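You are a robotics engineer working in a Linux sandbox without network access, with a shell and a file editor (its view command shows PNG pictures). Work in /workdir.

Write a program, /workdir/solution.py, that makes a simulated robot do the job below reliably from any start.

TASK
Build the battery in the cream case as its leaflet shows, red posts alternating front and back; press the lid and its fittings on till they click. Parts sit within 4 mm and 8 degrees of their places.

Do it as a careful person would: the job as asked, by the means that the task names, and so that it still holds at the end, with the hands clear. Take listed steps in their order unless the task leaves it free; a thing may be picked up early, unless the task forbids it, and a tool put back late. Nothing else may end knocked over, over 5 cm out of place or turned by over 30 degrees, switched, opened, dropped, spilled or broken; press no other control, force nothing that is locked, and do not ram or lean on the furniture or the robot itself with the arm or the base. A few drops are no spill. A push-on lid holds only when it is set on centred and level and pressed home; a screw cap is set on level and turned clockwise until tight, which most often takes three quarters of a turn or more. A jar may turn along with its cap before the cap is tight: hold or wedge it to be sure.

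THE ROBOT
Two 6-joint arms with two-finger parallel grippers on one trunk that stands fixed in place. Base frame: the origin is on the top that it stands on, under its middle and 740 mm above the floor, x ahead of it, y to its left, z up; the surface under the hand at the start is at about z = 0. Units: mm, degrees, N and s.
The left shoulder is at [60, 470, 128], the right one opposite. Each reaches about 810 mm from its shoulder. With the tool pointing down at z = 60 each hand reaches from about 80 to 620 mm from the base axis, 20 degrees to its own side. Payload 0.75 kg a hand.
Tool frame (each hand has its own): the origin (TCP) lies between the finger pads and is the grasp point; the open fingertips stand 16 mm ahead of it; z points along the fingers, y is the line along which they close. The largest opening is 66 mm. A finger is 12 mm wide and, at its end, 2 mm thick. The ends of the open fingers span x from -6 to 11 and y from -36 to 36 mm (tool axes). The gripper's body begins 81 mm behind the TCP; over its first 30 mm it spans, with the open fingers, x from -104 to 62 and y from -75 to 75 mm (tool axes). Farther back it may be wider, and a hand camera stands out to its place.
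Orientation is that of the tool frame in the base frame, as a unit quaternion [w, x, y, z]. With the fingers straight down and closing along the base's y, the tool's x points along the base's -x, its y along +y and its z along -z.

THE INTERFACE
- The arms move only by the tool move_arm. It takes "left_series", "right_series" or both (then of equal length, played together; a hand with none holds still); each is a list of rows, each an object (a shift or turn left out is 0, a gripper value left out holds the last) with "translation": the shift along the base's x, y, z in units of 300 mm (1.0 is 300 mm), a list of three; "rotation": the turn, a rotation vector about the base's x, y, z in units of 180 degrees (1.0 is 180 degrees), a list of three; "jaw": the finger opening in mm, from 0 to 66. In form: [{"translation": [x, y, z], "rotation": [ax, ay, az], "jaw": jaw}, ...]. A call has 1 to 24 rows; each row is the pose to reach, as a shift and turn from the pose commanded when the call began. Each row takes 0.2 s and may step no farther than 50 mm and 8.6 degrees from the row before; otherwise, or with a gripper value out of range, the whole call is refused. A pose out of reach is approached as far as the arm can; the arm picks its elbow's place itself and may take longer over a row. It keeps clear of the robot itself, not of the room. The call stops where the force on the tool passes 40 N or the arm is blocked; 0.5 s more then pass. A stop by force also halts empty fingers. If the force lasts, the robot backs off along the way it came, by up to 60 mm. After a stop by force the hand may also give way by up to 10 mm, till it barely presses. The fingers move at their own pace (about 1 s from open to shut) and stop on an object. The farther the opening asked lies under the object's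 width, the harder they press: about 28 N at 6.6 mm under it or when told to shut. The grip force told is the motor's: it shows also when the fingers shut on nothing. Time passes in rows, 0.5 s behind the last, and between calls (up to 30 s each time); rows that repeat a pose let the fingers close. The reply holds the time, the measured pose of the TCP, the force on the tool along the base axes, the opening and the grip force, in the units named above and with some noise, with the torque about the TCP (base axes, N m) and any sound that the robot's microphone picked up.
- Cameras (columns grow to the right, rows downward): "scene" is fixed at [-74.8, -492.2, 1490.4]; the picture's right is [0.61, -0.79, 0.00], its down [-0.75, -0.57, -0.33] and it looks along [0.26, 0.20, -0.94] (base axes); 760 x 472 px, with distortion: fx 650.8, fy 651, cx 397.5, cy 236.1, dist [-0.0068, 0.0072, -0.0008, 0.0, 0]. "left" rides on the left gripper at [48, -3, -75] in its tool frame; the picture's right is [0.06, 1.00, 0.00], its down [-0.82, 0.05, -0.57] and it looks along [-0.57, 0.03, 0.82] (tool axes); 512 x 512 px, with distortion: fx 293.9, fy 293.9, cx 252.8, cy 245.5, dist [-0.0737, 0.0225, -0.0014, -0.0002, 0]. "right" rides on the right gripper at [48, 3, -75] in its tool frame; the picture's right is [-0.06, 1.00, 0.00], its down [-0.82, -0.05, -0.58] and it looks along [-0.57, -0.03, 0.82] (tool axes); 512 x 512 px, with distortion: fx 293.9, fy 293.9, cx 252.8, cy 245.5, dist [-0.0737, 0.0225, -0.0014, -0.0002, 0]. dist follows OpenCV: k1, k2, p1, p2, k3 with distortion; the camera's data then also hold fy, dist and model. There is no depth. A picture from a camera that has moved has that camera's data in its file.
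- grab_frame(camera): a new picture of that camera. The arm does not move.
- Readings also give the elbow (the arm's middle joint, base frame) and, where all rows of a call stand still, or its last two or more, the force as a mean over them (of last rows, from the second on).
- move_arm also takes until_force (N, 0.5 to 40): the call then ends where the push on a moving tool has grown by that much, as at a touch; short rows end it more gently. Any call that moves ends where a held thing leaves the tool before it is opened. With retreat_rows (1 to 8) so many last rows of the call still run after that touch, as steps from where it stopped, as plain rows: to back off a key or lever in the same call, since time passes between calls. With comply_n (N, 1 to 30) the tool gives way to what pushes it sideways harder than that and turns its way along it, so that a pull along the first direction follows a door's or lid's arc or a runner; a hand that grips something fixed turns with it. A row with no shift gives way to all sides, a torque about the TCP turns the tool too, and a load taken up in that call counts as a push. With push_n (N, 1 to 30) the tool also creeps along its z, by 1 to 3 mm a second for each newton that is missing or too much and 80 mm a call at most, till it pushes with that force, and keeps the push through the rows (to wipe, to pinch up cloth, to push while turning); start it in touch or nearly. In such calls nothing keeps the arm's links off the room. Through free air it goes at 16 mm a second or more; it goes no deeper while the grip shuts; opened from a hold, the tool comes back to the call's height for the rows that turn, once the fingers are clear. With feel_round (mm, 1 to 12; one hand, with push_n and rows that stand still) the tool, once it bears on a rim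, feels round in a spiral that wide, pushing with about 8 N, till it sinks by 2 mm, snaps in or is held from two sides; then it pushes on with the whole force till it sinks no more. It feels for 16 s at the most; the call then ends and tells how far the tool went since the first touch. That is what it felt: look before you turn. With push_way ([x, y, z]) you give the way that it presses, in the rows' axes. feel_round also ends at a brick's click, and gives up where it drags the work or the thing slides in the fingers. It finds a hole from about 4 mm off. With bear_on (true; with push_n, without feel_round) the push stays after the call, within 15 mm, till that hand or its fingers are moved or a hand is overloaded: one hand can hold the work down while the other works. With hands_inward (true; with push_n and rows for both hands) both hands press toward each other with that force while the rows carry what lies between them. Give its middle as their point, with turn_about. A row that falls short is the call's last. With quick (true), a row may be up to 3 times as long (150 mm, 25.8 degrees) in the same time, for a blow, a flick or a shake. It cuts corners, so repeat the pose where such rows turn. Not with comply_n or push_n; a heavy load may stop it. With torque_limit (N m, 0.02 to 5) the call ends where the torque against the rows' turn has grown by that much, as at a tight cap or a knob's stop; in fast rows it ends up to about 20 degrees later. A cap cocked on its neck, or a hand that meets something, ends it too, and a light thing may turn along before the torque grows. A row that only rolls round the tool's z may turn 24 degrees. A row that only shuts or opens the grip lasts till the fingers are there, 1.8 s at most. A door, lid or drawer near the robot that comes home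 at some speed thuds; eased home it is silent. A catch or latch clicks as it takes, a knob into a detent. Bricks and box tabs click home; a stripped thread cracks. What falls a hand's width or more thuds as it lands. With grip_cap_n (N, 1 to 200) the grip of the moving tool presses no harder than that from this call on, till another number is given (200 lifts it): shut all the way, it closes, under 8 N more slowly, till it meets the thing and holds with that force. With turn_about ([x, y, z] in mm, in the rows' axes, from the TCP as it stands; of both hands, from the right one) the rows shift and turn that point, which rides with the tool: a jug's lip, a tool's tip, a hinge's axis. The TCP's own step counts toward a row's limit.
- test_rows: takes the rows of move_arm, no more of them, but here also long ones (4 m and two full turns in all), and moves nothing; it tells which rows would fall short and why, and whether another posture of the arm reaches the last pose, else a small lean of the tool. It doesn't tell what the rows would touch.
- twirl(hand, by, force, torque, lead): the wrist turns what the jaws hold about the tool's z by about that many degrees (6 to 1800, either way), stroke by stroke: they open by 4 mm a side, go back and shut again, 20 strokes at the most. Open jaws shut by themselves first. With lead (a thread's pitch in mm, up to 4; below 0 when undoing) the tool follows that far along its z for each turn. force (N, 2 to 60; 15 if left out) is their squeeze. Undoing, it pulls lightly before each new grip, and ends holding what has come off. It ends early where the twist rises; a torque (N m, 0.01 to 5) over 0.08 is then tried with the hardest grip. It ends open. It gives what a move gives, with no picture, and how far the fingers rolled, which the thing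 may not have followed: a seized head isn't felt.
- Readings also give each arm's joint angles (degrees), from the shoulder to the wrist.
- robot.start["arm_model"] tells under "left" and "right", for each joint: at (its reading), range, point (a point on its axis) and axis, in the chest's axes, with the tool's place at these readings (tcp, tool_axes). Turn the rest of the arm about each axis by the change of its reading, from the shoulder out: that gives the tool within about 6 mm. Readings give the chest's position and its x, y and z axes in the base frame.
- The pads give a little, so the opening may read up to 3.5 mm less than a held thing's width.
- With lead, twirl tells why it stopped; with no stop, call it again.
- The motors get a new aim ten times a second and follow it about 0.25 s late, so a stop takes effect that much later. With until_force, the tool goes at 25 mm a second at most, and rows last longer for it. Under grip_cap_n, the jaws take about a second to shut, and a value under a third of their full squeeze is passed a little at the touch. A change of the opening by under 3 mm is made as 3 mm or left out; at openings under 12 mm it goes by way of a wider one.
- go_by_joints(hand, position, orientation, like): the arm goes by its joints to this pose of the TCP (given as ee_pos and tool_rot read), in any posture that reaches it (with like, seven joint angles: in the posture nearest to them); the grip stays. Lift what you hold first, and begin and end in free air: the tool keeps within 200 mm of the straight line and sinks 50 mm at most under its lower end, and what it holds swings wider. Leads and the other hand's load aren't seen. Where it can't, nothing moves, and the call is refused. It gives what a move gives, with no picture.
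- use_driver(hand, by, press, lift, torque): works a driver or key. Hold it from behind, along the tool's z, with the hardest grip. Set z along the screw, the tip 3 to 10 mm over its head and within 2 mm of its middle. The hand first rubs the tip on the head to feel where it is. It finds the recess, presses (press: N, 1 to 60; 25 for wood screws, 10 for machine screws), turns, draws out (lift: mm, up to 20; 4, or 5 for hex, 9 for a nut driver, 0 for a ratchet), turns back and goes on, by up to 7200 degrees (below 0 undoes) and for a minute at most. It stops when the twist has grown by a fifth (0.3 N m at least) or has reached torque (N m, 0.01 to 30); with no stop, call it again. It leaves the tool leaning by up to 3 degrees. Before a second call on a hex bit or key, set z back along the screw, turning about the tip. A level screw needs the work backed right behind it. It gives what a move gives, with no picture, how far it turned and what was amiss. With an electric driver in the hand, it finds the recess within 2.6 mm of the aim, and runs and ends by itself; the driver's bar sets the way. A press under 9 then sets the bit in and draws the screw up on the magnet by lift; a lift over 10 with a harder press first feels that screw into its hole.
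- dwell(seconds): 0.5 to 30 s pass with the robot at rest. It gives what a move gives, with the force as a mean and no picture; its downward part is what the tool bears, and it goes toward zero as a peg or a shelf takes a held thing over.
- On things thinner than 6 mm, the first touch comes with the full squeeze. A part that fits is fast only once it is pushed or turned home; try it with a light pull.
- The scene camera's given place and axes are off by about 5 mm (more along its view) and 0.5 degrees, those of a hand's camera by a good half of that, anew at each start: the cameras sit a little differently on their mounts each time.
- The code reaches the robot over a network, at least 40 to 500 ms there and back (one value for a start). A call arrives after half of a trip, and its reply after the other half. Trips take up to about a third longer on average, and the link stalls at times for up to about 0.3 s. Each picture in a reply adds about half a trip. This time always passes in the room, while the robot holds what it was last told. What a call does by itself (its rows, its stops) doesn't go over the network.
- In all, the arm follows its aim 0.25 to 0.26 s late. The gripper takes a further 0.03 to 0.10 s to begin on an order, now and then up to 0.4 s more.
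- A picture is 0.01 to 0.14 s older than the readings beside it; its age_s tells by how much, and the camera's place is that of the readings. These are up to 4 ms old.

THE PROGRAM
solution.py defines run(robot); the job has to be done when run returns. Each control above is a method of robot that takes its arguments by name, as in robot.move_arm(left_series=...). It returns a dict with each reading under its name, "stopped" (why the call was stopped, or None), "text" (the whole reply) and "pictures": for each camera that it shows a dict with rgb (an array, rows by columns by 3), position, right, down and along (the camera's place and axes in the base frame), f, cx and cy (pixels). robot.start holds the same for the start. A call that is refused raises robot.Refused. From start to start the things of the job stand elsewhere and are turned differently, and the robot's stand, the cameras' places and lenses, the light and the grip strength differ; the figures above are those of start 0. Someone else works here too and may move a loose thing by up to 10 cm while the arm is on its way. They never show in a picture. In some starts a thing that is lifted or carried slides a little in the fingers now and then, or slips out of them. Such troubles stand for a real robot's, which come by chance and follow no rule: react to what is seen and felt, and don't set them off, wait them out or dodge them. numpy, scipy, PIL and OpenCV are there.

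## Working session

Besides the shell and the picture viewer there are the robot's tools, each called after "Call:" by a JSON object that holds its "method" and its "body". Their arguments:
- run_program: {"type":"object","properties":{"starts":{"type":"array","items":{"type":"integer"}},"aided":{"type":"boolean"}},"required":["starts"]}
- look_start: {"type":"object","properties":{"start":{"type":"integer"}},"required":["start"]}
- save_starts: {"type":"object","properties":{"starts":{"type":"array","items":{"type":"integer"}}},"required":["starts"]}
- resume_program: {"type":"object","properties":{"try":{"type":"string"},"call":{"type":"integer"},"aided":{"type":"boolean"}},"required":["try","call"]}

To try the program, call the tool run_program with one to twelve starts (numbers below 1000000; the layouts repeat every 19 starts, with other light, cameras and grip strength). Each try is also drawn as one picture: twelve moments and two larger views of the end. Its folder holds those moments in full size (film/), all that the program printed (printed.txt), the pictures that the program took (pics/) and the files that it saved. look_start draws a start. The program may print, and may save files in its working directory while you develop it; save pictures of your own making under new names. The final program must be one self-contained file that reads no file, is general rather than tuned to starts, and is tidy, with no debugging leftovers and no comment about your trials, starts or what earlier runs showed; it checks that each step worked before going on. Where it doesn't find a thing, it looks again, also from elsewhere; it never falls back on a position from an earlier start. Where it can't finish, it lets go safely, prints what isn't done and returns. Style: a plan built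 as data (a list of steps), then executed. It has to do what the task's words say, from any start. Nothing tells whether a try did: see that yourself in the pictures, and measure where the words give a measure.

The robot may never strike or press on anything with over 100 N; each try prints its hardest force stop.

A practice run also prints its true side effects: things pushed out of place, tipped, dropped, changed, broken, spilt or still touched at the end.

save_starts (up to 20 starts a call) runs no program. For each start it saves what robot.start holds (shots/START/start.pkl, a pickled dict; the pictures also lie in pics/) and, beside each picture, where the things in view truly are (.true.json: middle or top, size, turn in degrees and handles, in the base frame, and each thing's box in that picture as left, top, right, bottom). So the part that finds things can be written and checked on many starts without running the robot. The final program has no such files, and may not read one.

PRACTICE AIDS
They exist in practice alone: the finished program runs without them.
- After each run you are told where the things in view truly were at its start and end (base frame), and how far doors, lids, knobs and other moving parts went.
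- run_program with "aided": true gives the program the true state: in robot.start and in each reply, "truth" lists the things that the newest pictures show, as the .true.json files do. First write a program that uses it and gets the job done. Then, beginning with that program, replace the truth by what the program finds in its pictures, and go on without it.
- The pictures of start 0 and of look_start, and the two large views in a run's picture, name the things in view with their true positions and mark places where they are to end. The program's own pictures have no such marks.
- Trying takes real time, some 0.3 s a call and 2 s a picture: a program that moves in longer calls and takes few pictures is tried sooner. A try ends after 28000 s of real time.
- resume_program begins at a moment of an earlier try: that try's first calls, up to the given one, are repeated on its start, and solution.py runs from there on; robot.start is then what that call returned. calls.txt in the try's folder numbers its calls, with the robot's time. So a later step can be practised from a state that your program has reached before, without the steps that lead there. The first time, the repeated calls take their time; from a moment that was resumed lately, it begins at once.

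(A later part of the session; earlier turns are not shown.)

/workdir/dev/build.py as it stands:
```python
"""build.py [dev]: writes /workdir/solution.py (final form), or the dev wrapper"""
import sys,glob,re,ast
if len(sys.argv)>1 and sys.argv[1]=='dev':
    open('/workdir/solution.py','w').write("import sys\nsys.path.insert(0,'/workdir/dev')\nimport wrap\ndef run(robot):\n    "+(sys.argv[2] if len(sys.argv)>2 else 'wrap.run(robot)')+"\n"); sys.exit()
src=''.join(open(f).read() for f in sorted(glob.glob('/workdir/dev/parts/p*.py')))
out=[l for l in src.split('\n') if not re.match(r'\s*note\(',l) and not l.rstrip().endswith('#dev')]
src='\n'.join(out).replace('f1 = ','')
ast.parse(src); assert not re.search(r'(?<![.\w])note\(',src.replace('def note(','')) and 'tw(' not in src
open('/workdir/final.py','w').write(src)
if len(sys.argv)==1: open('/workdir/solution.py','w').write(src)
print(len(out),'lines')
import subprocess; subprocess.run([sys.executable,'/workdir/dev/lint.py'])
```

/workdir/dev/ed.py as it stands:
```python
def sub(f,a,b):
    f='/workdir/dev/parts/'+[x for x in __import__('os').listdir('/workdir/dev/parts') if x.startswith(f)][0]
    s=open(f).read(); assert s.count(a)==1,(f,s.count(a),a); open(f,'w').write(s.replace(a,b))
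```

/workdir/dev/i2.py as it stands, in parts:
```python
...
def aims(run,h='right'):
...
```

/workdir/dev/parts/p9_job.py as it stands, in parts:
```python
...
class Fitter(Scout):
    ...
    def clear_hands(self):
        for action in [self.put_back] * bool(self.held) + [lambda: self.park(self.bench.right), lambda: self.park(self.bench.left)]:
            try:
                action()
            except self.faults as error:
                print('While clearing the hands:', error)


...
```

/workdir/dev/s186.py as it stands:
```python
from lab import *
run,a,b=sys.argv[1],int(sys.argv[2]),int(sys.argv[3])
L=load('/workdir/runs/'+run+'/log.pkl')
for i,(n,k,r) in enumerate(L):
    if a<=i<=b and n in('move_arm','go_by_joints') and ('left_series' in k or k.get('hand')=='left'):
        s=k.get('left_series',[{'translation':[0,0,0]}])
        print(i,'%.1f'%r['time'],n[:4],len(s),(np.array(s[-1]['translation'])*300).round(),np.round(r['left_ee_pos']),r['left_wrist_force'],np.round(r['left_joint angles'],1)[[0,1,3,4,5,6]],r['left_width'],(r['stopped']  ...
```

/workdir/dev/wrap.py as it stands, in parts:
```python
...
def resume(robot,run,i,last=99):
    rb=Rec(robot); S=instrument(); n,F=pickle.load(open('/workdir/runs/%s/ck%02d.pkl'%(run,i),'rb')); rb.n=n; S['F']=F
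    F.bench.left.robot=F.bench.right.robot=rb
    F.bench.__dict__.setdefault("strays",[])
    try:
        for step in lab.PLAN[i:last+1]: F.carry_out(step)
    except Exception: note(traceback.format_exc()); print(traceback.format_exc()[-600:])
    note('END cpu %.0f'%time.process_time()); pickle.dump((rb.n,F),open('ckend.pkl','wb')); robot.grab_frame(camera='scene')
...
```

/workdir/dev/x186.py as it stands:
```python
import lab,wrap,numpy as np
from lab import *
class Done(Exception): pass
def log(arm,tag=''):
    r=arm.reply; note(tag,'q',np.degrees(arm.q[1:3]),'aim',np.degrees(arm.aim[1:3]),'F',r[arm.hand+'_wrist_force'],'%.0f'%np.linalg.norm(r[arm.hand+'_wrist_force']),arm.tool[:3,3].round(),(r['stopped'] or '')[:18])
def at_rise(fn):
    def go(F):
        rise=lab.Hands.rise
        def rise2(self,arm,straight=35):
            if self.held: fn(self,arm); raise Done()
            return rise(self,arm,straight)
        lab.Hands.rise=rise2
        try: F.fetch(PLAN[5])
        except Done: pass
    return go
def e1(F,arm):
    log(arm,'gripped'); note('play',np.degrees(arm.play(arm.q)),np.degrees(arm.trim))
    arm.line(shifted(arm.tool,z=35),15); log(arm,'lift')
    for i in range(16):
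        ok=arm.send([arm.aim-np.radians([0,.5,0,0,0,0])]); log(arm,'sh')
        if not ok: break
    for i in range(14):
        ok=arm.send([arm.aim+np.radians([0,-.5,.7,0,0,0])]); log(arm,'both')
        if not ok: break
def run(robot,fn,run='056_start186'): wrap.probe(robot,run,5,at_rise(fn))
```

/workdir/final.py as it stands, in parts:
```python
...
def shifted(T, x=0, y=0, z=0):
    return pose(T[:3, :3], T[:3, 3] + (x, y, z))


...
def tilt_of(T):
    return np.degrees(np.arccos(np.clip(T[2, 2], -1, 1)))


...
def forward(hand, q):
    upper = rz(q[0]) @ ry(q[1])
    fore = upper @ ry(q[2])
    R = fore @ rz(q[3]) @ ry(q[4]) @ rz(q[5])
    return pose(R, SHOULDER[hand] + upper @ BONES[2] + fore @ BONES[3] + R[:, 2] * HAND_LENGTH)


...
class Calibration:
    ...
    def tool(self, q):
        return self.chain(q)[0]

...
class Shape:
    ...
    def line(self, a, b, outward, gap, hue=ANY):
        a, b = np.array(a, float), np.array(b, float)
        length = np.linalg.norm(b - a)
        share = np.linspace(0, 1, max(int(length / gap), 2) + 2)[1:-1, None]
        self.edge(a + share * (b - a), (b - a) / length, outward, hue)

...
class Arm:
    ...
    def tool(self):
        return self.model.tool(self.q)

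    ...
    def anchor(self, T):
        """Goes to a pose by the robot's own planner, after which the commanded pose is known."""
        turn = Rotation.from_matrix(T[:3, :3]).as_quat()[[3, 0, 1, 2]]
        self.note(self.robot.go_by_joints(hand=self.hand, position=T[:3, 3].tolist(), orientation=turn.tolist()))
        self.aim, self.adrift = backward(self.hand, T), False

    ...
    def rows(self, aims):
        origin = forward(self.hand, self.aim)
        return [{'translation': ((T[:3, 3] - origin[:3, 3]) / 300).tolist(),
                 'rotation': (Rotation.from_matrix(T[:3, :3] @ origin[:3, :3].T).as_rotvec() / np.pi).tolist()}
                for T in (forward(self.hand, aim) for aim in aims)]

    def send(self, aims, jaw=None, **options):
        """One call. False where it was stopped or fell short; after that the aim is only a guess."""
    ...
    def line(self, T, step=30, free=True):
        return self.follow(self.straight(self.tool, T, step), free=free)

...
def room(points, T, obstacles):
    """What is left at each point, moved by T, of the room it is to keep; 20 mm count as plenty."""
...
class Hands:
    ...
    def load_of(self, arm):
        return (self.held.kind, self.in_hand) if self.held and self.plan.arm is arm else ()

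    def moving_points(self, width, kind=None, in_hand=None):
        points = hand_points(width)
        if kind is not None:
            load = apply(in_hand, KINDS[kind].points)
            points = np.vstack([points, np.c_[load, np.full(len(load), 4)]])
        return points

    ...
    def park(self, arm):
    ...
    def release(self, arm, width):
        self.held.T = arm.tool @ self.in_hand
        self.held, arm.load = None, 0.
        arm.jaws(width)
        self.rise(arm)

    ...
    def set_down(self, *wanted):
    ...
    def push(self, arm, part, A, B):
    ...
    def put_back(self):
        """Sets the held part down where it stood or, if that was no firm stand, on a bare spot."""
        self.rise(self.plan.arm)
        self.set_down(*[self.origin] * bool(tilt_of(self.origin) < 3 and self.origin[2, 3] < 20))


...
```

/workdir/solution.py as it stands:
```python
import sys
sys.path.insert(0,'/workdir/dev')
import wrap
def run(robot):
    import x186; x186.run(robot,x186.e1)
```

```bash
cd /workdir/runs; d=$(ls -dt */ | head -1); echo $d; cat $d/notes.txt | cut -c1-170
```

```text
057_start186/
 366  521   relay pack [556.1   87.04   1.78  -0.15  -0.21 111.46] left 23 140 [168. -56.   0.   0.   0. -30.]
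 371  531 confirm pack 0.74 142 0.74 142 [ 0.14 -0.06  0.09  0.19 -0.26  0.15]
 373  533 confirm pack 0.73 264 0.72 122 [ 0.12  0.28  0.74 -0.01  0.08 -0.1 ]
 380  540 confirm pack 0.71 93 0.72 93 [-0.3   0.17 -0.11  0.05  0.13  0.14]
 381  542 gripped q [49.6  52.22] aim [48.71 52.44] F [-0.1, 0.7, 1.8] 2 [527.  77.  63.] 
 381  542 play [[ 0.05  1.66  0.34 -0.73 -0.03  0.  ]
 [ 0.14  1.11  0.5   0.17  0.22  0.25]] [ 0.   -0.15 -0.5   0.    0.    0.  ]
 382  544 lift q [49.05 47.7 ] aim [45.19 47.7 ] F [2.9, -3.4, -9.6] 11 [526.  76.  91.] 
 383  545 sh q [48.71 47.52] aim [44.69 47.7 ] F [8.9, -11.1, -8.4] 17 [526.  76.  96.] 
 384  546 sh q [47.9  47.73] aim [44.19 47.7 ] F [4.5, -4.9, -9.1] 11 [526.  75. 103.] 
 385  547 sh q [47.56 47.66] aim [43.69 47.7 ] F [5.4, -6.7, -9.0] 12 [526.  75. 107.] 
 386  548 sh q [46.68 47.98] aim [43.19 47.7 ] F [12.1, -16.5, -5.8] 21 [526.  75. 114.] 
 387  549 sh q [46.33 47.7 ] aim [42.69 47.7 ] F [11.0, -13.7, -6.3] 19 [526.  75. 119.] 
 388  550 sh q [45.71 47.67] aim [42.19 47.7 ] F [13.9, -17.2, -5.1] 23 [526.  75. 126.] 
 389  551 sh q [45.1  47.95] aim [41.69 47.7 ] F [15.1, -18.7, -4.2] 24 [526.  75. 131.] 
 390  552 sh q [44.62 48.14] aim [41.19 47.7 ] F [13.1, -17.8, -4.4] 23 [526.  75. 135.] 
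 391  553 sh q [43.95 48.59] aim [40.69 47.7 ] F [7.3, -8.8, -9.0] 15 [526.  75. 139.] 
 392  554 sh q [43.12 48.54] aim [40.19 47.7 ] F [13.2, -15.4, -3.8] 21 [525.  76. 148.] 
 393  555 sh q [42.88 48.58] aim [39.69 47.7 ] F [12.3, -15.1, -5.0] 20 [525.  76. 150.] 
 394  556 sh q [42.33 48.59] aim [39.19 47.7 ] F [11.5, -14.6, -4.5] 19 [525.  76. 156.] 
 395  557 sh q [42.15 48.59] aim [38.69 47.7 ] F [3.7, -5.3, -9.2] 11 [525.  76. 158.] 
 396  558 sh q [41.09 48.76] aim [38.19 47.7 ] F [14.2, -18.9, -2.6] 24 [525.  76. 168.] 
 397  559 sh q [41.05 48.21] aim [37.69 47.7 ] F [10.9, -13.6, -5.2] 18 [525.  77. 171.] 
 398  560 sh q [40.43 48.19] aim [37.19 47.7 ] F [13.9, -16.9, -3.3] 22 [525.  76. 178.] 
 399  560 both q [39.87 48.87] aim [36.69 48.4 ] F [9.9, -11.9, -5.1] 16 [524.  78. 180.] 
 400  562 both q [39.46 49.25] aim [36.19 49.1 ] F [14.5, -18.5, -3.0] 24 [523.  79. 182.] 
 401  562 both q [39.08 49.88] aim [35.69 49.8 ] F [8.8, -10.9, -5.7] 15 [521.  81. 182.] 
 402  563 both q [38.43 50.6 ] aim [35.19 50.5 ] F [13.9, -16.9, -1.9] 22 [520.  83. 184.] 
 403  564 both q [37.92 51.35] aim [34.69 51.2 ] F [14.0, -17.7, -2.2] 23 [518.  85. 184.] 
 404  565 both q [37.5  51.96] aim [34.19 51.9 ] F [13.9, -18.2, -2.3] 23 [517.  86. 185.] 
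 405  566 both q [36.89 52.77] aim [33.69 52.6 ] F [13.0, -16.8, -2.2] 21 [515.  88. 186.] 
 406  567 both q [36.29 53.69] aim [33.19 53.3 ] F [9.8, -11.9, -3.6] 16 [514.  90. 187.] 
 407  568 both q [35.79 54.41] aim [32.69 54.  ] F [11.9, -15.1, -2.8] 19 [513.  92. 187.] 
 408  569 both q [35.16 55.22] aim [32.19 54.7 ] F [10.7, -15.0, -3.0] 19 [511.  94. 189.] 
 409  570 both q [34.64 55.94] aim [31.69 55.4 ] F [13.0, -16.7, -2.8] 21 [509.  96. 189.] 
 410  571 both q [34.23 56.53] aim [31.19 56.1 ] F [10.1, -14.3, -4.4] 18 [508.  97. 190.] 
 411  572 both q [33.65 57.41] aim [30.69 56.8 ] F [11.1, -14.8, -3.4] 19 [506.  99. 190.] 
 412  573 both q [33.21 57.87] aim [30.19 57.5 ] F [8.7, -11.8, -5.5] 16 [505. 101. 192.] 
 412  573 END
```

```bash
cd /workdir/dev; cat >> x186.py <<'E'
def e2(F,arm):
    arm.line(shifted(arm.tool,z=35),15); log(arm,'lift'); T=arm.tool
    for el in (0,1.2):
      for p in (.4,.6,.8,1.,1.25,1.5):
        n=int(8/p); a=arm.aim
        ok=arm.send([a+np.radians([0,-p,p*el,0,0,0])*(i+1) for i in range(n)]); log(arm,'pace %.2f el %.1f %s'%(p,el,ok))
        if arm.adrift: arm.anchor(forward(arm.hand,arm.aim))
        arm.line(shifted(T,z=-15),10); arm.line(T,15); 
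E
python3 build.py dev "import x186; x186.run(robot,x186.e2)"
```

```text
(no output)
```

Call:
{"method": "resume_program", "body": {"try": "056_start186", "call": 366, "aided": true}}

```text
start 186: the program ran to its end; ended at 627 s after 60 calls; force stops 10, the hardest at 40 N; side effects: nb pack2 is still touched; picture: runs/058_start186/film.png
truly, at the start (base frame, mm): empty battery case middle [289.0, -246.0, 46.0], turned -90.0 degrees; plate pack middle [265.0, 84.0, 60.0], turned -90.0 degrees; plate pack middle [477.0, -39.0, 52.0], turned -21.0 degrees; plate pack middle [557.0, 89.0, 52.0], turned 112.0 degrees; plate pack middle [129.0, -51.0, 52.0], turned -140.0 degrees; plate pack middle [371.0, 22.0, 60.0], turned -90.0 degrees; plate pack middle [304.0, 192.0, 29.0], turned -130.0 degrees; cell link middle [383.0, -472.0, 5.0], turned -91.0 degrees; cell link middle [195.0, -298.0, 5.0], turned 20.0 degrees; cell link middle [218.0, -416.0, 5.0], turned 75.0 degrees; cell link middle [164.0, -191.0, 5.0], turned 154.0 degrees; terminal pillar middle [320.0, -101.0, 20.0], turned 21.0 degrees; terminal pillar middle [63.0, -313.0, 20.0], turned -134.0 degrees; blue battery lid middle [465.0, -263.0, 20.0], turned -89.0 degrees; yellow vent strip middle [471.0, -602.0, 10.0], turned 61.0 degrees; yellow vent strip middle [382.0, -211.0, 10.0], turned 74.0 degrees
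truly, at the end (base frame, mm): empty battery case middle [288.0, -246.0, 46.0], turned -91.0 degrees; plate pack middle [288.0, -288.0, 57.0], turned -90.0 degrees; plate pack middle [288.0, -205.0, 57.0], turned 89.0 degrees; plate pack middle [557.0, 89.0, 90.0], turned 111.0 degrees; plate pack middle [288.0, -176.0, 57.0], turned -91.0 degrees; plate pack middle [288.0, -233.0, 57.0], turned -91.0 degrees; plate pack middle [287.0, -259.0, 57.0], turned 89.0 degrees; cell link middle [383.0, -472.0, 5.0], turned -91.0 degrees; cell link middle [195.0, -298.0, 5.0], turned 20.0 degrees; cell link middle [218.0, -416.0, 5.0], turned 75.0 degrees; cell link middle [164.0, -191.0, 5.0], turned 154.0 degrees; terminal pillar middle [320.0, -101.0, 20.0], turned 21.0 degrees; terminal pillar middle [63.0, -313.0, 20.0], turned -134.0 degrees; blue battery lid middle [465.0, -263.0, 20.0], turned -89.0 degrees; yellow vent strip middle [471.0, -602.0, 10.0], turned 61.0 degrees; yellow vent strip middle [382.0, -211.0, 10.0], turned 74.0 degrees
```

```bash
cd /workdir/runs; d=$(ls -dt */ | head -1); echo $d; cat $d/notes.txt | cut -c1-170
```

```text
058_start186/
 366  521   relay pack [556.1   87.04   1.78  -0.15  -0.21 111.46] left 23 140 [168. -56.   0.   0.   0. -30.]
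 371  531 confirm pack 0.75 139 0.75 139 [ 0.23 -0.08 -0.25  0.2  -0.27  0.14]
 373  533 confirm pack 0.74 261 0.72 122 [ 0.13  0.25  1.09  0.    0.   -0.05]
 382  542 confirm pack 0.71 91 0.71 91 [-0.5   0.32  0.    0.06  0.21  0.07]
 384  546 lift q [48.   47.81] aim [44.83 46.78] F [2.7, -4.8, -10.1] 12 [527.  75. 102.] 
 385  550 pace 0.40 el 0.0 True q [39.92 47.48] aim [36.83 46.78] F [13.8, -16.8, -2.3] 22 [525.  77. 188.] 
 388  558 pace 0.60 el 0.0 True q [40.16 47.07] aim [37.01 46.39] F [13.5, -15.5, -3.3] 21 [526.  76. 188.] 
 391  564 pace 0.80 el 0.0 False q [48.4  47.83] aim [48.4  47.83] F [1.6, -2.5, -2.1] 4 [526.  75.  97.] stopped in row 6 (
 395  569 pace 1.00 el 0.0 False q [49.16 47.03] aim [49.16 47.03] F [1.0, -2.6, -1.8] 3 [527.  74.  93.] stopped in row 3 (
 399  576 pace 1.25 el 0.0 False q [49.63 48.27] aim [49.63 48.27] F [1.4, -0.4, -1.6] 2 [524.  75.  81.] stopped in row 6 (
 403  583 pace 1.50 el 0.0 False q [50.12 46.02] aim [50.12 46.02] F [3.4, -2.9, -2.1] 5 [525.  72.  87.] stopped in row 5 (
 407  593 pace 0.40 el 1.2 True q [44.96 54.75] aim [42.84 55.05] F [10.9, -14.4, -6.6] 19 [509.  93.  91.] 
 411  600 pace 0.60 el 1.2 True q [41.25 56.42] aim [38.27 55.76] F [12.0, -16.3, -4.9] 21 [510.  95. 121.] 
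 414  606 pace 0.80 el 1.2 True q [40.19 56.33] aim [37.02 56.15] F [12.2, -16.8, -5.0] 21 [509.  96. 132.] 
 417  612 pace 1.00 el 1.2 True q [39.23 57.7 ] aim [36.64 56.45] F [12.0, -15.6, -3.7] 20 [508.  99. 134.] 
 420  618 pace 1.25 el 1.2 True q [40.36 56.05] aim [37.23 55.74] F [13.0, -15.4, -5.6] 21 [511.  94. 132.] 
 423  623 pace 1.50 el 1.2 True q [39.94 56.72] aim [37.13 55.93] F [12.4, -15.0, -5.0] 20 [510.  96. 133.] 
 425  626 END
```

```bash
cd /workdir/dev; python3 - <<'E'
from ed import sub
sub('p3',"""        self.load, self.squeeze = 0., 200
""","""        self.load, self.squeeze, self.haste = 0., 200, 1.
""")
sub('p3','''An outstretched arm goes
        slowly, or its friction would be taken for a push."""''','''An outstretched arm goes
        slowly, more so after a stop, or its friction would be taken for a push."""''')
sub('p3',"pace = np.clip((np.degrees(min(a[2], b[2])) - 30 - 14 * self.load) / 4, 2.5 - self.load, 12)","pace = self.haste * np.clip((np.degrees(min(a[2], b[2])) - 30 - 19 * self.load) / 4, 2.5 - 2 * self.load, 12)")
sub('p3',"""            if not self.send(aims[first:first + 21], jaw):
                return False
        if free:""","""            if not self.send(aims[first:first + 21], jaw):
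                self.haste = max(self.haste * .6, .3)
                return False
        self.haste = min(self.haste + .2, 1)
        if free:""")
sub('p7','''An outstretched arm with a load
        turns its shoulder before its elbow, since their friction together would be taken for a push."""''','''An outstretched arm first tries
        its shoulder before its elbow, since their friction together may be taken for a push."""''')
sub('p7',"""        for _ in range(5):
            if arm.tool[2, 3] < height - 15:""","""        for attempt in range(6):
            if arm.tool[2, 3] < height - 15:""")
sub('p7',"if lift[-1][2] < np.radians(36 + 17 * arm.load):","if lift[-1][2] < np.radians(36 + 17 * arm.load) and attempt % 2 == 0:")
E
sed -i 's/F.bench.left.robot=F.bench.right.robot=rb/F.bench.left.robot=F.bench.right.robot=rb; F.bench.left.haste=F.bench.right.haste=1./' wrap.py
python3 build.py dev "wrap.resume(robot,'056_start186',5,5)"
```

```text
(no output)
```

Call:
{"method": "resume_program", "body": {"try": "056_start186", "call": 366, "aided": true}}

```text
start 186: the program ran to its end; ended at 631 s after 63 calls; force stops 0; side effects: none; picture: runs/059_start186/film.png
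truly, at the start (base frame, mm): empty battery case middle [289.0, -246.0, 46.0], turned -90.0 degrees; plate pack middle [265.0, 84.0, 60.0], turned -90.0 degrees; plate pack middle [477.0, -39.0, 52.0], turned -21.0 degrees; plate pack middle [557.0, 89.0, 52.0], turned 112.0 degrees; plate pack middle [129.0, -51.0, 52.0], turned -140.0 degrees; plate pack middle [371.0, 22.0, 60.0], turned -90.0 degrees; plate pack middle [304.0, 192.0, 29.0], turned -130.0 degrees; cell link middle [383.0, -472.0, 5.0], turned -91.0 degrees; cell link middle [195.0, -298.0, 5.0], turned 20.0 degrees; cell link middle [218.0, -416.0, 5.0], turned 75.0 degrees; cell link middle [164.0, -191.0, 5.0], turned 154.0 degrees; terminal pillar middle [320.0, -101.0, 20.0], turned 21.0 degrees; terminal pillar middle [63.0, -313.0, 20.0], turned -134.0 degrees; blue battery lid middle [465.0, -263.0, 20.0], turned -89.0 degrees; yellow vent strip middle [471.0, -602.0, 10.0], turned 61.0 degrees; yellow vent strip middle [382.0, -211.0, 10.0], turned 74.0 degrees
truly, at the end (base frame, mm): empty battery case middle [288.0, -246.0, 46.0], turned -91.0 degrees; plate pack middle [289.0, -288.0, 57.0], turned -90.0 degrees; plate pack middle [288.0, -205.0, 57.0], turned 89.0 degrees; plate pack middle [289.0, -316.0, 57.0], turned 89.0 degrees; plate pack middle [288.0, -176.0, 57.0], turned -91.0 degrees; plate pack middle [289.0, -233.0, 57.0], turned -91.0 degrees; plate pack middle [287.0, -259.0, 57.0], turned 89.0 degrees; cell link middle [383.0, -472.0, 5.0], turned -91.0 degrees; cell link middle [195.0, -298.0, 5.0], turned 20.0 degrees; cell link middle [218.0, -416.0, 5.0], turned 75.0 degrees; cell link middle [164.0, -191.0, 5.0], turned 154.0 degrees; cell link middle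 [153.0, -602.0, 5.0], turned -150.0 degrees; terminal pillar middle [320.0, -101.0, 20.0], turned 21.0 degrees; terminal pillar middle [63.0, -313.0, 20.0], turned -134.0 degrees; blue battery lid middle [465.0, -263.0, 20.0], turned -89.0 degrees; yellow vent strip middle [471.0, -602.0, 10.0], turned 61.0 degrees
```

```bash
cd /workdir/runs; d=$(ls -dt */ | head -1); echo $d; cat $d/notes.txt | cut -c1-170 | head -30; cd ../dev; python3 s186.py ${d%/} 14 32
```

```text
059_start186/
 366  521 STEP 5 pack in cell 6 cpu 0
 366  521   relay pack [556.1   87.04   1.78  -0.15  -0.21 111.46] left 23 140 [168. -56.   0.   0.   0. -30.]
 371  531 confirm pack 0.74 139 0.74 139 [ 0.2  -0.09 -0.31  0.2  -0.28  0.11]
 373  533 confirm pack 0.74 261 0.71 122 [ 0.13  0.23  1.19  0.   -0.   -0.02]
 379  539 confirm pack 0.69 93 0.69 93 [-0.34  0.21  0.1   0.06  0.22  0.07]
 385  559   held 0.25 -> 0.74 [ 2.02  0.55 -1.12 -0.51  0.13 -0.27]
 385  559   landing False [168. -56.   0.   0.   0. -30.]
 388  569   held 0.26 -> 0.65 [0.6  0.22 1.89 0.15 0.52 0.04]
 388  569   landing False [168. -56.   0.   0.   0. -30.]
 395  578 confirm pack 0.7 121 0.7 121 [-0.13 -2.23  2.48 -1.41  0.27  0.53]
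 395  578   direct [165.85 -58.46   4.3   -1.49   0.71 -29.47] 0.4 170
 399  588 confirm pack 0.73 175 0.73 175 [-0.4   2.53 -4.66  1.6  -0.18 -0.22]
 401  590 confirm pack 0.72 348 0.72 173 [ 0.1   0.09  0.01 -0.   -0.06 -0.  ]
 405  594 confirm pack 0.69 169 0.69 169 [ 0.15  0.19  0.8   0.03  0.   -0.14]
 408  598   held 0.60 -> 0.72 [-0.25  0.21  0.22 -0.1   0.09 -0.34]
 411  607   base 0.92 95 [ 0.21 -0.15  0.11  0.   -0.    0.05]
 413  609   base 0.92 95 [-0.22  0.04 -0.08 -0.    0.01  0.02]
 413  609   see 0.70 [ 0.86 -0.96  6.46 -0.05  0.18  0.11]
 415  613   base 0.92 96 [-0.05 -0.09  0.21  0.   -0.01 -0.04]
 415  613   see 0.67 [-0.3   0.99  4.58 -0.81 -0.32  0.25]
 417  616   base 0.92 96 [ 0.06  0.19 -0.03 -0.01  0.01  0.03]
 417  616   see 0.66 [ 0.33 -0.81  4.35 -1.06 -0.57  0.17]
 418  618   sunk 8.1 [-2.7, -1.9, -4.3]
 420  620   lowered 0.76 [ 0.24 -1.03 -0.32  0.04  0.26  0.11] [-0.9, 0.7, 4.8] None
 424  625   base 0.93 168 [-0.11 -0.31  0.08  0.01 -0.01 -0.06]
 424  625   inspect 0.53 38 0.75 [ 0.69 -0.07  0.01  0.06  0.43  0.26]
 426  627   base 0.94 210 [ 0.64  0.22 -0.03  0.   -0.06  0.03]
 426  627   inspect 0.44 134 0.75 [ 0.38  0.5   0.04 -0.19  0.22 -1.31]
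 428  630   base 0.93 286 [-0.5  -0.06 -0.08  0.   -0.02  0.05]
 428  630   inspect 0.41 150 0.75 [ 0.15  0.45 -0.21 -0.18  0.13 -0.91]
14 541.3 move 2 [0. 0. 0.] [527.  76.  62.] [-7.9, 8.4, 1.3] [ 51.7  50.   51.5 -40.5  70.7 -95.6] 23.0 
15 546.3 move 21 [ -5.   3. 110.] [524.  79. 144.] [10.2, -12.0, -5.6] [  51.8   43.8   47.5  -38.9   76.3 -100.3] 23.0 
16 551.3 move 21 [-24.  18. 100.] [502.  91. 242.] [3.9, -3.3, -8.4] [  52.8   34.    47.2  -38.6   80.5 -102.2] 23.0 
17 556.2 move 21 [-14.  14. -25.] [486. 108. 236.] [6.8, -8.2, -0.8] [  53.    30.1   54.3  -38.5   81.3 -102.7] 23.0 
18 559.0 move 10 [ -5.   7. -39.] [480. 116. 206.] [1.2, -1.0, -0.9] [  53.    30.5   58.7  -38.5   81.4 -102.9] 23.0 
20 564.5 move 21 [-164.  -96.  -21.] [319.  22. 170.] [8.1, -14.3, -3.2] [59.1 21.3 73.3  2.3 69.9 12.9] 23.0 
21 568.7 move 17 [-137.  -48.   36.] [184. -27. 207.] [6.8, -11.5, -3.1] [ 64.4  13.3  85.5  36.6  59.9 112.3] 23.0 
23 571.1 move 5 [   5.   -2. -127.] [185. -26.  96.] [0.5, -0.8, 0.1] [64.4 20.2 97.2 44.6 46.2 97.9] 23.0 
24 572.0 move 1 [  0.   0. -21.] [184. -25.  74.] [0.9, -0.9, 0.3] [64.4 22.1 98.8 47.2 43.9 93.9] 23.0 
26 573.8 move 3 [  0.  -0. -16.] [184. -27.  64.] [0.0, 0.7, 4.1] [64.4 23.3 99.5 49.5 42.3 91.4] 23.0 
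27 576.2 move 2 [0. 0. 0.] [184. -27.  64.] [-1.1, 0.2, -0.9] [64.4 23.3 99.5 49.6 42.4 91.4] 44.8 
28 578.2 move 6 [ -2.   2. 132.] [184. -26. 179.] [0.6, -0.8, -5.1] [ 64.3  14.6  89.   38.2  56.8 109. ] 44.8 
30 582.9 move 17 [115. 432. 102.] [302. 404. 299.] [5.3, -2.0, 4.2] [ 14.9 -19.7  96.6   0.5 102.2  -4.6] 44.8 
```

```bash
cd /workdir/dev; python3 - <<'E'
from ed import sub
sub('p3','''        """One call. False where it was stopped or fell short; after that the aim is only a guess."""
''','''        """Plays these aims as rows. False where that was stopped or fell short; then the aim is only a guess."""
        if len(aims) > 21:
            return self.send(aims[:21], jaw) and self.send(aims[21:], jaw)
''')
sub('p3',"""        for first in range(1, len(aims), 21):
            if not self.send(aims[first:first + 21], jaw):
                self.haste = max(self.haste * .6, .3)
                return False
""","""        if not self.send(aims[1:], jaw):
            self.haste = max(self.haste * .6, .3)
            return False
""")
sub('p7',"""        self.set_down(*[self.origin] * bool(tilt_of(self.origin) < 3 and self.origin[2, 3] < 20))""",
'''        self.set_down(*[self.origin] * bool(tilt_of(self.origin) < 3 and self.origin[2, 3] < 20))

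    def let_down(self):
        """Lowers the held part straight onto whatever lies below it, and lets go."""
        arm = self.plan.arm
        points, obstacles = self.moving_points(arm.width, *self.load_of(arm)), self.bench.obstacles(self.held)
        way = (shifted(arm.tool, z=-mm) for mm in range(0, 500, 2))
        arm.line(next((T for T in way if room(points, T, obstacles).min() < -4), arm.tool), 8, free=False)
        self.release(arm, self.plan.grip.opening)''')
sub('p9',"""    def clear_hands(self):
        for action in [self.put_back] * bool(self.held) + [lambda: self.park(self.bench.right), lambda: self.park(self.bench.left)]:""",
'''    def clear_hands(self):
        """Sets down what is still held, in a good place or else right where it is, and parks both arms."""
        for action in (lambda: self.held and self.put_back(), lambda: self.held and self.let_down(),
                       lambda: self.park(self.bench.right), lambda: self.park(self.bench.left)):''')
E
grep -n "follow(" parts/* | cut -c1-170; cat parts/p6_*; python3 build.py dev
```

```text
parts/p3_arm.py:114:    def follow(self, path, jaw=None, free=True):
parts/p3_arm.py:139:        return self.follow(self.straight(self.tool, T, step), free=free)
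parts/p7_hands.py:97:        arrived = best[0] > -4 and arm.follow(best[1], jaw)
parts/p7_hands.py:118:                arm.follow(lift + away)
parts/p7_hands.py:136:        arm.follow(path)
parts/p7_hands.py:421:            arm.follow(arc, free=False)
parts/p7_hands.py:492:        arm.follow([arm.model.joints(T @ plan.hold) for T in poses], free=False)


# ---------------------------------------------------------------- what lies on the bench

class Part:
    """A thing of the job: its pose, unless it is lost, and what it is fitted to."""

    def __init__(self, kind):
        self.kind, self.T, self.lost = kind, None, True
        self.on, self.seat = None, None
        self.tried = []

    @property
    def shape(self):
        return KINDS[self.kind].shape

    @property
    def solid(self):
        return self.shape, self.T, KINDS[self.kind].span

    @property
    def on_face(self):
        return self.kind == 'pack' and abs(self.T[2, 0]) > .37

    @property
    def middle(self):
        return apply(self.T, KINDS[self.kind].middle)


class Bench:
    """The two arms and all that is known to stand on the bench."""

    def __init__(self, robot, kinds):
        self.left, self.right = Arm(robot, 'left'), Arm(robot, 'right')
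        self.parts = [Part(kind) for kind in ['case'] + kinds]
        self.case, self.lid = self.parts[0], self.parts[1 + kinds.index('lid')]
        self.tape, self.spots, self.strays = np.inf, np.zeros((0, 3)), []
        self.enclose(place(y=self.right.wall), [(-900, 900, 520)])

    def other(self, arm):
        return self.left if arm is self.right else self.right

    def loose(self, kind=None):
        return [part for part in self.parts if part.on is None and kind in (None, part.kind)]

    def missing(self, kind=None):
        return [part for part in self.loose(kind) if part.lost]

    def base(self, step):
        return self.lid if step.on == 'lid' else self.case

    def known(self, but=None):
        return [part for part in self.parts if not part.lost and part is not but]

    def enclose(self, wall, boards):
        """Notes what is fixed: the table, the robot's mast and feet, the wall, and the leaflets, which lean back."""
        table, side, leaflets, lean = Shape(), Shape(), Shape(), np.radians(24)
        table.box(-900, 900, -900, 900, -100, 0)
        table.cylinder(0, 0, 55, 0, 600)
        for x, y, _ in SHOULDER.values():
            table.cylinder(x, y, 100, 0, 20)
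            table.cylinder(x, y, 70, 0, 170)
        side.box(-900, 900, -300, 0, 0, 900)
        for y0, y1, x in boards:
            leaflets.box(x * np.cos(lean), x + 200, y0, y1, 0, x * np.sin(lean) + 330)
        self.fixtures = [(table, np.eye(4), 2e3), (side, wall, 2e3), (leaflets, pose(ry(lean)), 2e3)]
        self.right.wall = apply(wall, [(-100, 0, 0), (60, 0, 0)])[:, 1].max()

    def measure(self, chart):
        """Takes from a chart of the whole bench where the mat ends, the tape that bounds this workplace, and bare spots."""
        seen = chart.count(COLOURS, 0) + .01
        mat = cv2.morphologyEx(np.uint8(chart.count(('mat',), 0) / seen > .2), cv2.MORPH_OPEN, np.ones((4, 4)))
        x, y = chart.floor[0, :, 0], chart.floor[:, 0, 1]
        ends = y[mat.argmax(0)]
        near, far = (np.median(ends[abs(x - at) < 80]) for at in (260, 440))
        slope = np.clip((far - near) / 180, -.08, .08)
        feet = np.maximum(x[-1 - mat[:, ::-1].argmax(1)], 500)
        feet = cv2.morphologyEx(cv2.medianBlur(np.float32(feet), 5), cv2.MORPH_CLOSE, np.ones((91, 1)))
        feet = feet.ravel()[:len(y) // 10 * 10].reshape(-1, 10).min(1) // 6 * 6
        cuts = np.r_[0, np.nonzero(np.diff(feet))[0] + 1, len(feet)]
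        self.enclose(place(260, near, 0, np.degrees(slope)), [(y[10 * i], y[10 * j - 1] + 2, feet[i]) for i, j in zip(cuts, cuts[1:])])
        stripe = (chart.count(('yellow',), 0) / seen > .5).mean(1) * (y > 100)
        self.tape = y[stripe.argmax()] if stripe.max() > .15 else np.inf
        for part in self.known():
            if abs(part.T[2, 3]) < 3:
                mat |= chart.covered([part.solid], 24 if part in (self.case, self.lid) else 12)
        clear = np.minimum(cv2.distanceTransform(mat, cv2.DIST_L2, 3) * chart.CELL, x + 20)
        self.spots = np.dstack([chart.floor[..., :2], clear])[::8, ::8].reshape(-1, 3)

    def note_strays(self, chart):
        """Takes from a chart the small things of the next workplace that stand near a fallen pack."""
        fallen = [part.solid for part in self.known() if part.on_face]
        own = np.any([chart.covered([part.solid for part in self.known()], 2, height) for height in (10, 22, 34, 46)], 0)
        free = chart.covered(fallen, 110) & ~own & (chart.floor[..., 1] > self.tape + 12)
        self.strays = chart.strays(free) if free.any() else []

    def is_bare(self, points):
        """Whether there is only mat, or a known part, under all of these points."""
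        return (np.linalg.norm(points[:, None, :2] - self.spots[:, :2], axis=2) < self.spots[:, 2]).any(1).all()

    def is_by_case(self, point, within):
        return self.case.shape.distance(apply(inv(self.case.T), [(*point[:2], 50)]))[0] < within

    def ceiling(self, but=None):
        """The height above which all is free. A pack that was lost near the case may stand on its rim."""
        tops = [apply(part.T, KINDS[part.kind].points)[:, 2].max() for part in self.known(but)]
        tops += [195 for part in self.missing('pack') if part.T is not None and self.is_by_case(part.middle, 60)]
        return max(tops + [145]) + 20

    def obstacles(self, but=None):
        return self.fixtures + [part.solid for part in self.known(but)] + self.strays

    def is_taken(self, kind, T):
        """Whether a part at T would lie within another."""
        core = apply(T, KINDS[kind].middle + .6 * (KINDS[kind].points - KINDS[kind].middle))
        return any((other.shape.distance(apply(inv(other.T), core)) < 0).mean() > .15 for other in self.known())

    def neighbours(self, T, views, but=None):
        """The parts that may hide a thing at T in these views."""
        eyes = np.array([view.T[:3, 3] for view in views])
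        rays = (eyes[:, None] + np.linspace(.4, 1, 8)[:, None] * (T[:3, 3] - eyes)[:, None]).reshape(-1, 3)
        return [(other.shape, other.T) for other in self.known(but) if np.linalg.norm((rays - other.T[:3, 3])[:, :2], axis=1).min() < 110]

    def put(self, part, T):
        """Notes a part's pose, and that of all that is fitted to it."""
        part.T, part.lost = twist(untwist(T)), False
        for other in self.parts:
            if other.on is part:
                self.put(other, part.T @ other.seat)

    def claim(self, kind, T):
        """Gives a lost part of this kind that pose. False where none is lost or the place is taken."""
        if not self.missing(kind) or self.is_taken(kind, T):
            return False
        self.put(self.missing(kind)[0], T)
        return True

    def ground(self):
        """Takes no part to lie lower than the table."""
        for part in self.known(self.case):
            part.T = shifted(part.T, z=-min(KINDS[part.kind].lowest(part.T) + .3, 0))

    def lose(self, part):
        part.lost = True
        for other in self.parts:
            if other.on is part:
                self.lose(other)

    def fit(self, part, T, views, mm, good=.5):
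        """The part's best pose within about that many millimetres of T."""
        kind, fallen = KINDS[part.kind], tilt_of(T) > 20
        height, rock = (mm, .7 * mm) if part.kind == 'pack' else (.3, 2) if fallen and kind.round else (.6, .5)
        if apply(T, kind.middle)[2] > 75:
            height, rock = mm, (1 + kind.small) * mm
        world = carried(spread((mm, mm, height), (rock, rock, 1.5 * mm)), pose(T[:3, :3].T, kind.middle))
        free = np.diag([1, 1, 1, 1, 1, not kind.round])
        others = self.neighbours(T, views, part)
        fit = locate(views, part.shape, T, free @ world @ free + spread(.01, .01), others, good + .15 * fallen,
                     widths=(6, 4, 3, 2, 1.5, 1, 1)[2 * (mm < 4):])
        if part.kind == 'pack' and tilt_of(fit.T) < 6:
            level = place(*apply(fit.T, (0, 0, 85)) - (0, 0, 85), yaw_of(fit.T))
            level = refine(views, part.shape, level, spread(2, (.3, .3, 2)), others)
            return level if level.score > fit.score - .05 else fit
        return fit

    def judge(self, part, T, views, mm):
        """The part's best pose near T or near one that looks much alike, and its likeness there. It is left lost."""
        fits, last = [], part.T
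        for twin in [UPRIGHT] + [twin for twin in KINDS[part.kind].twins if tilt_of(T @ twin) < 120]:
            self.put(part, T @ twin)
            fits.append(self.fit(part, part.T, views, mm, .72 if part is self.case else .58))
        self.put(part, max(fits, key=lambda fit: fit.evidence).T)
        found, part.T = (part.T, self.likeness(part, part.T, views)), last
        self.lose(part)
        return found

    def likeness(self, part, T, views):
        """The share of a part's edges that is found at T in pictures from afar, which need not quite agree."""
        fits = [refine([view], part.shape, T, spread(1.5, .01), self.neighbours(T, views, part), widths=(2, 1.5, 1)) for view in views]
        return sum(fit.score * fit.count for fit in fits) / max(sum(fit.count for fit in fits), 150)

    def check_rest(self, part, fit, views):
        """Checks that a small part does not rest otherwise than is thought. End for end, a round one shows
        little more than one further ring."""
        kind = KINDS[part.kind]
        poses = [place(*apply(fit.T, kind.middle)[:2], 0, yaw) @ rest for rest in [UPRIGHT] + kind.falls
                 for yaw in range(0, 360, 360 if kind.round and abs(rest[2, 2]) > .9 else 30)]
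        trials = [(T, .55, .12) for T in poses if T[:3, 2] @ fit.T[:3, 2] < .5] + [(fit.T @ twin, .5, .04) for twin in kind.twins if kind.round]
        fits = [(self.fit(part, T, views, 4, -1), least, margin) for T, least, margin in trials]
        better = [other for other, least, margin in fits if other.score > least and other.evidence > fit.evidence + margin * other.count]
        other = max((item[0] for item in fits), key=lambda other: other.evidence) #dev
        note('  otherwise', part.kind, round(fit.score, 2), fit.count, round(other.score, 2), other.count, round(tilt_of(other.T)))
        if better:
            self.put(part, max(better, key=lambda other: other.evidence).T)
            raise Trouble('the %s has fallen over' % part.kind)

    def confirm(self, part, views, mm):
        """Notes where exactly these pictures show a part; the last of them has to show it by itself.
        False where its place is out of their sight."""
        kind, fit = KINDS[part.kind], self.fit(part, part.T, views, mm)
        if fit.count < 15:
            return False
        if kind.small and (fit.score < .5 or len(part.tried) > 1):
            self.check_rest(part, fit, views)
        last = refine(views[-1:], part.shape, fit.T, spread(.7, .1), self.neighbours(fit.T, views, part), widths=(1.5, 1))
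        note('confirm', part.kind, round(fit.score, 2), fit.count, round(last.score, 2), last.count, tw(inv(part.T) @ fit.T))
        if fit.score < (.38 if mm > 2 else .3) or (last.count > 30 and last.score < .28):
            self.lose(part)
            raise Trouble('the %s is not where it was' % part.kind)
        self.put(part, fit.T)
        return True
```

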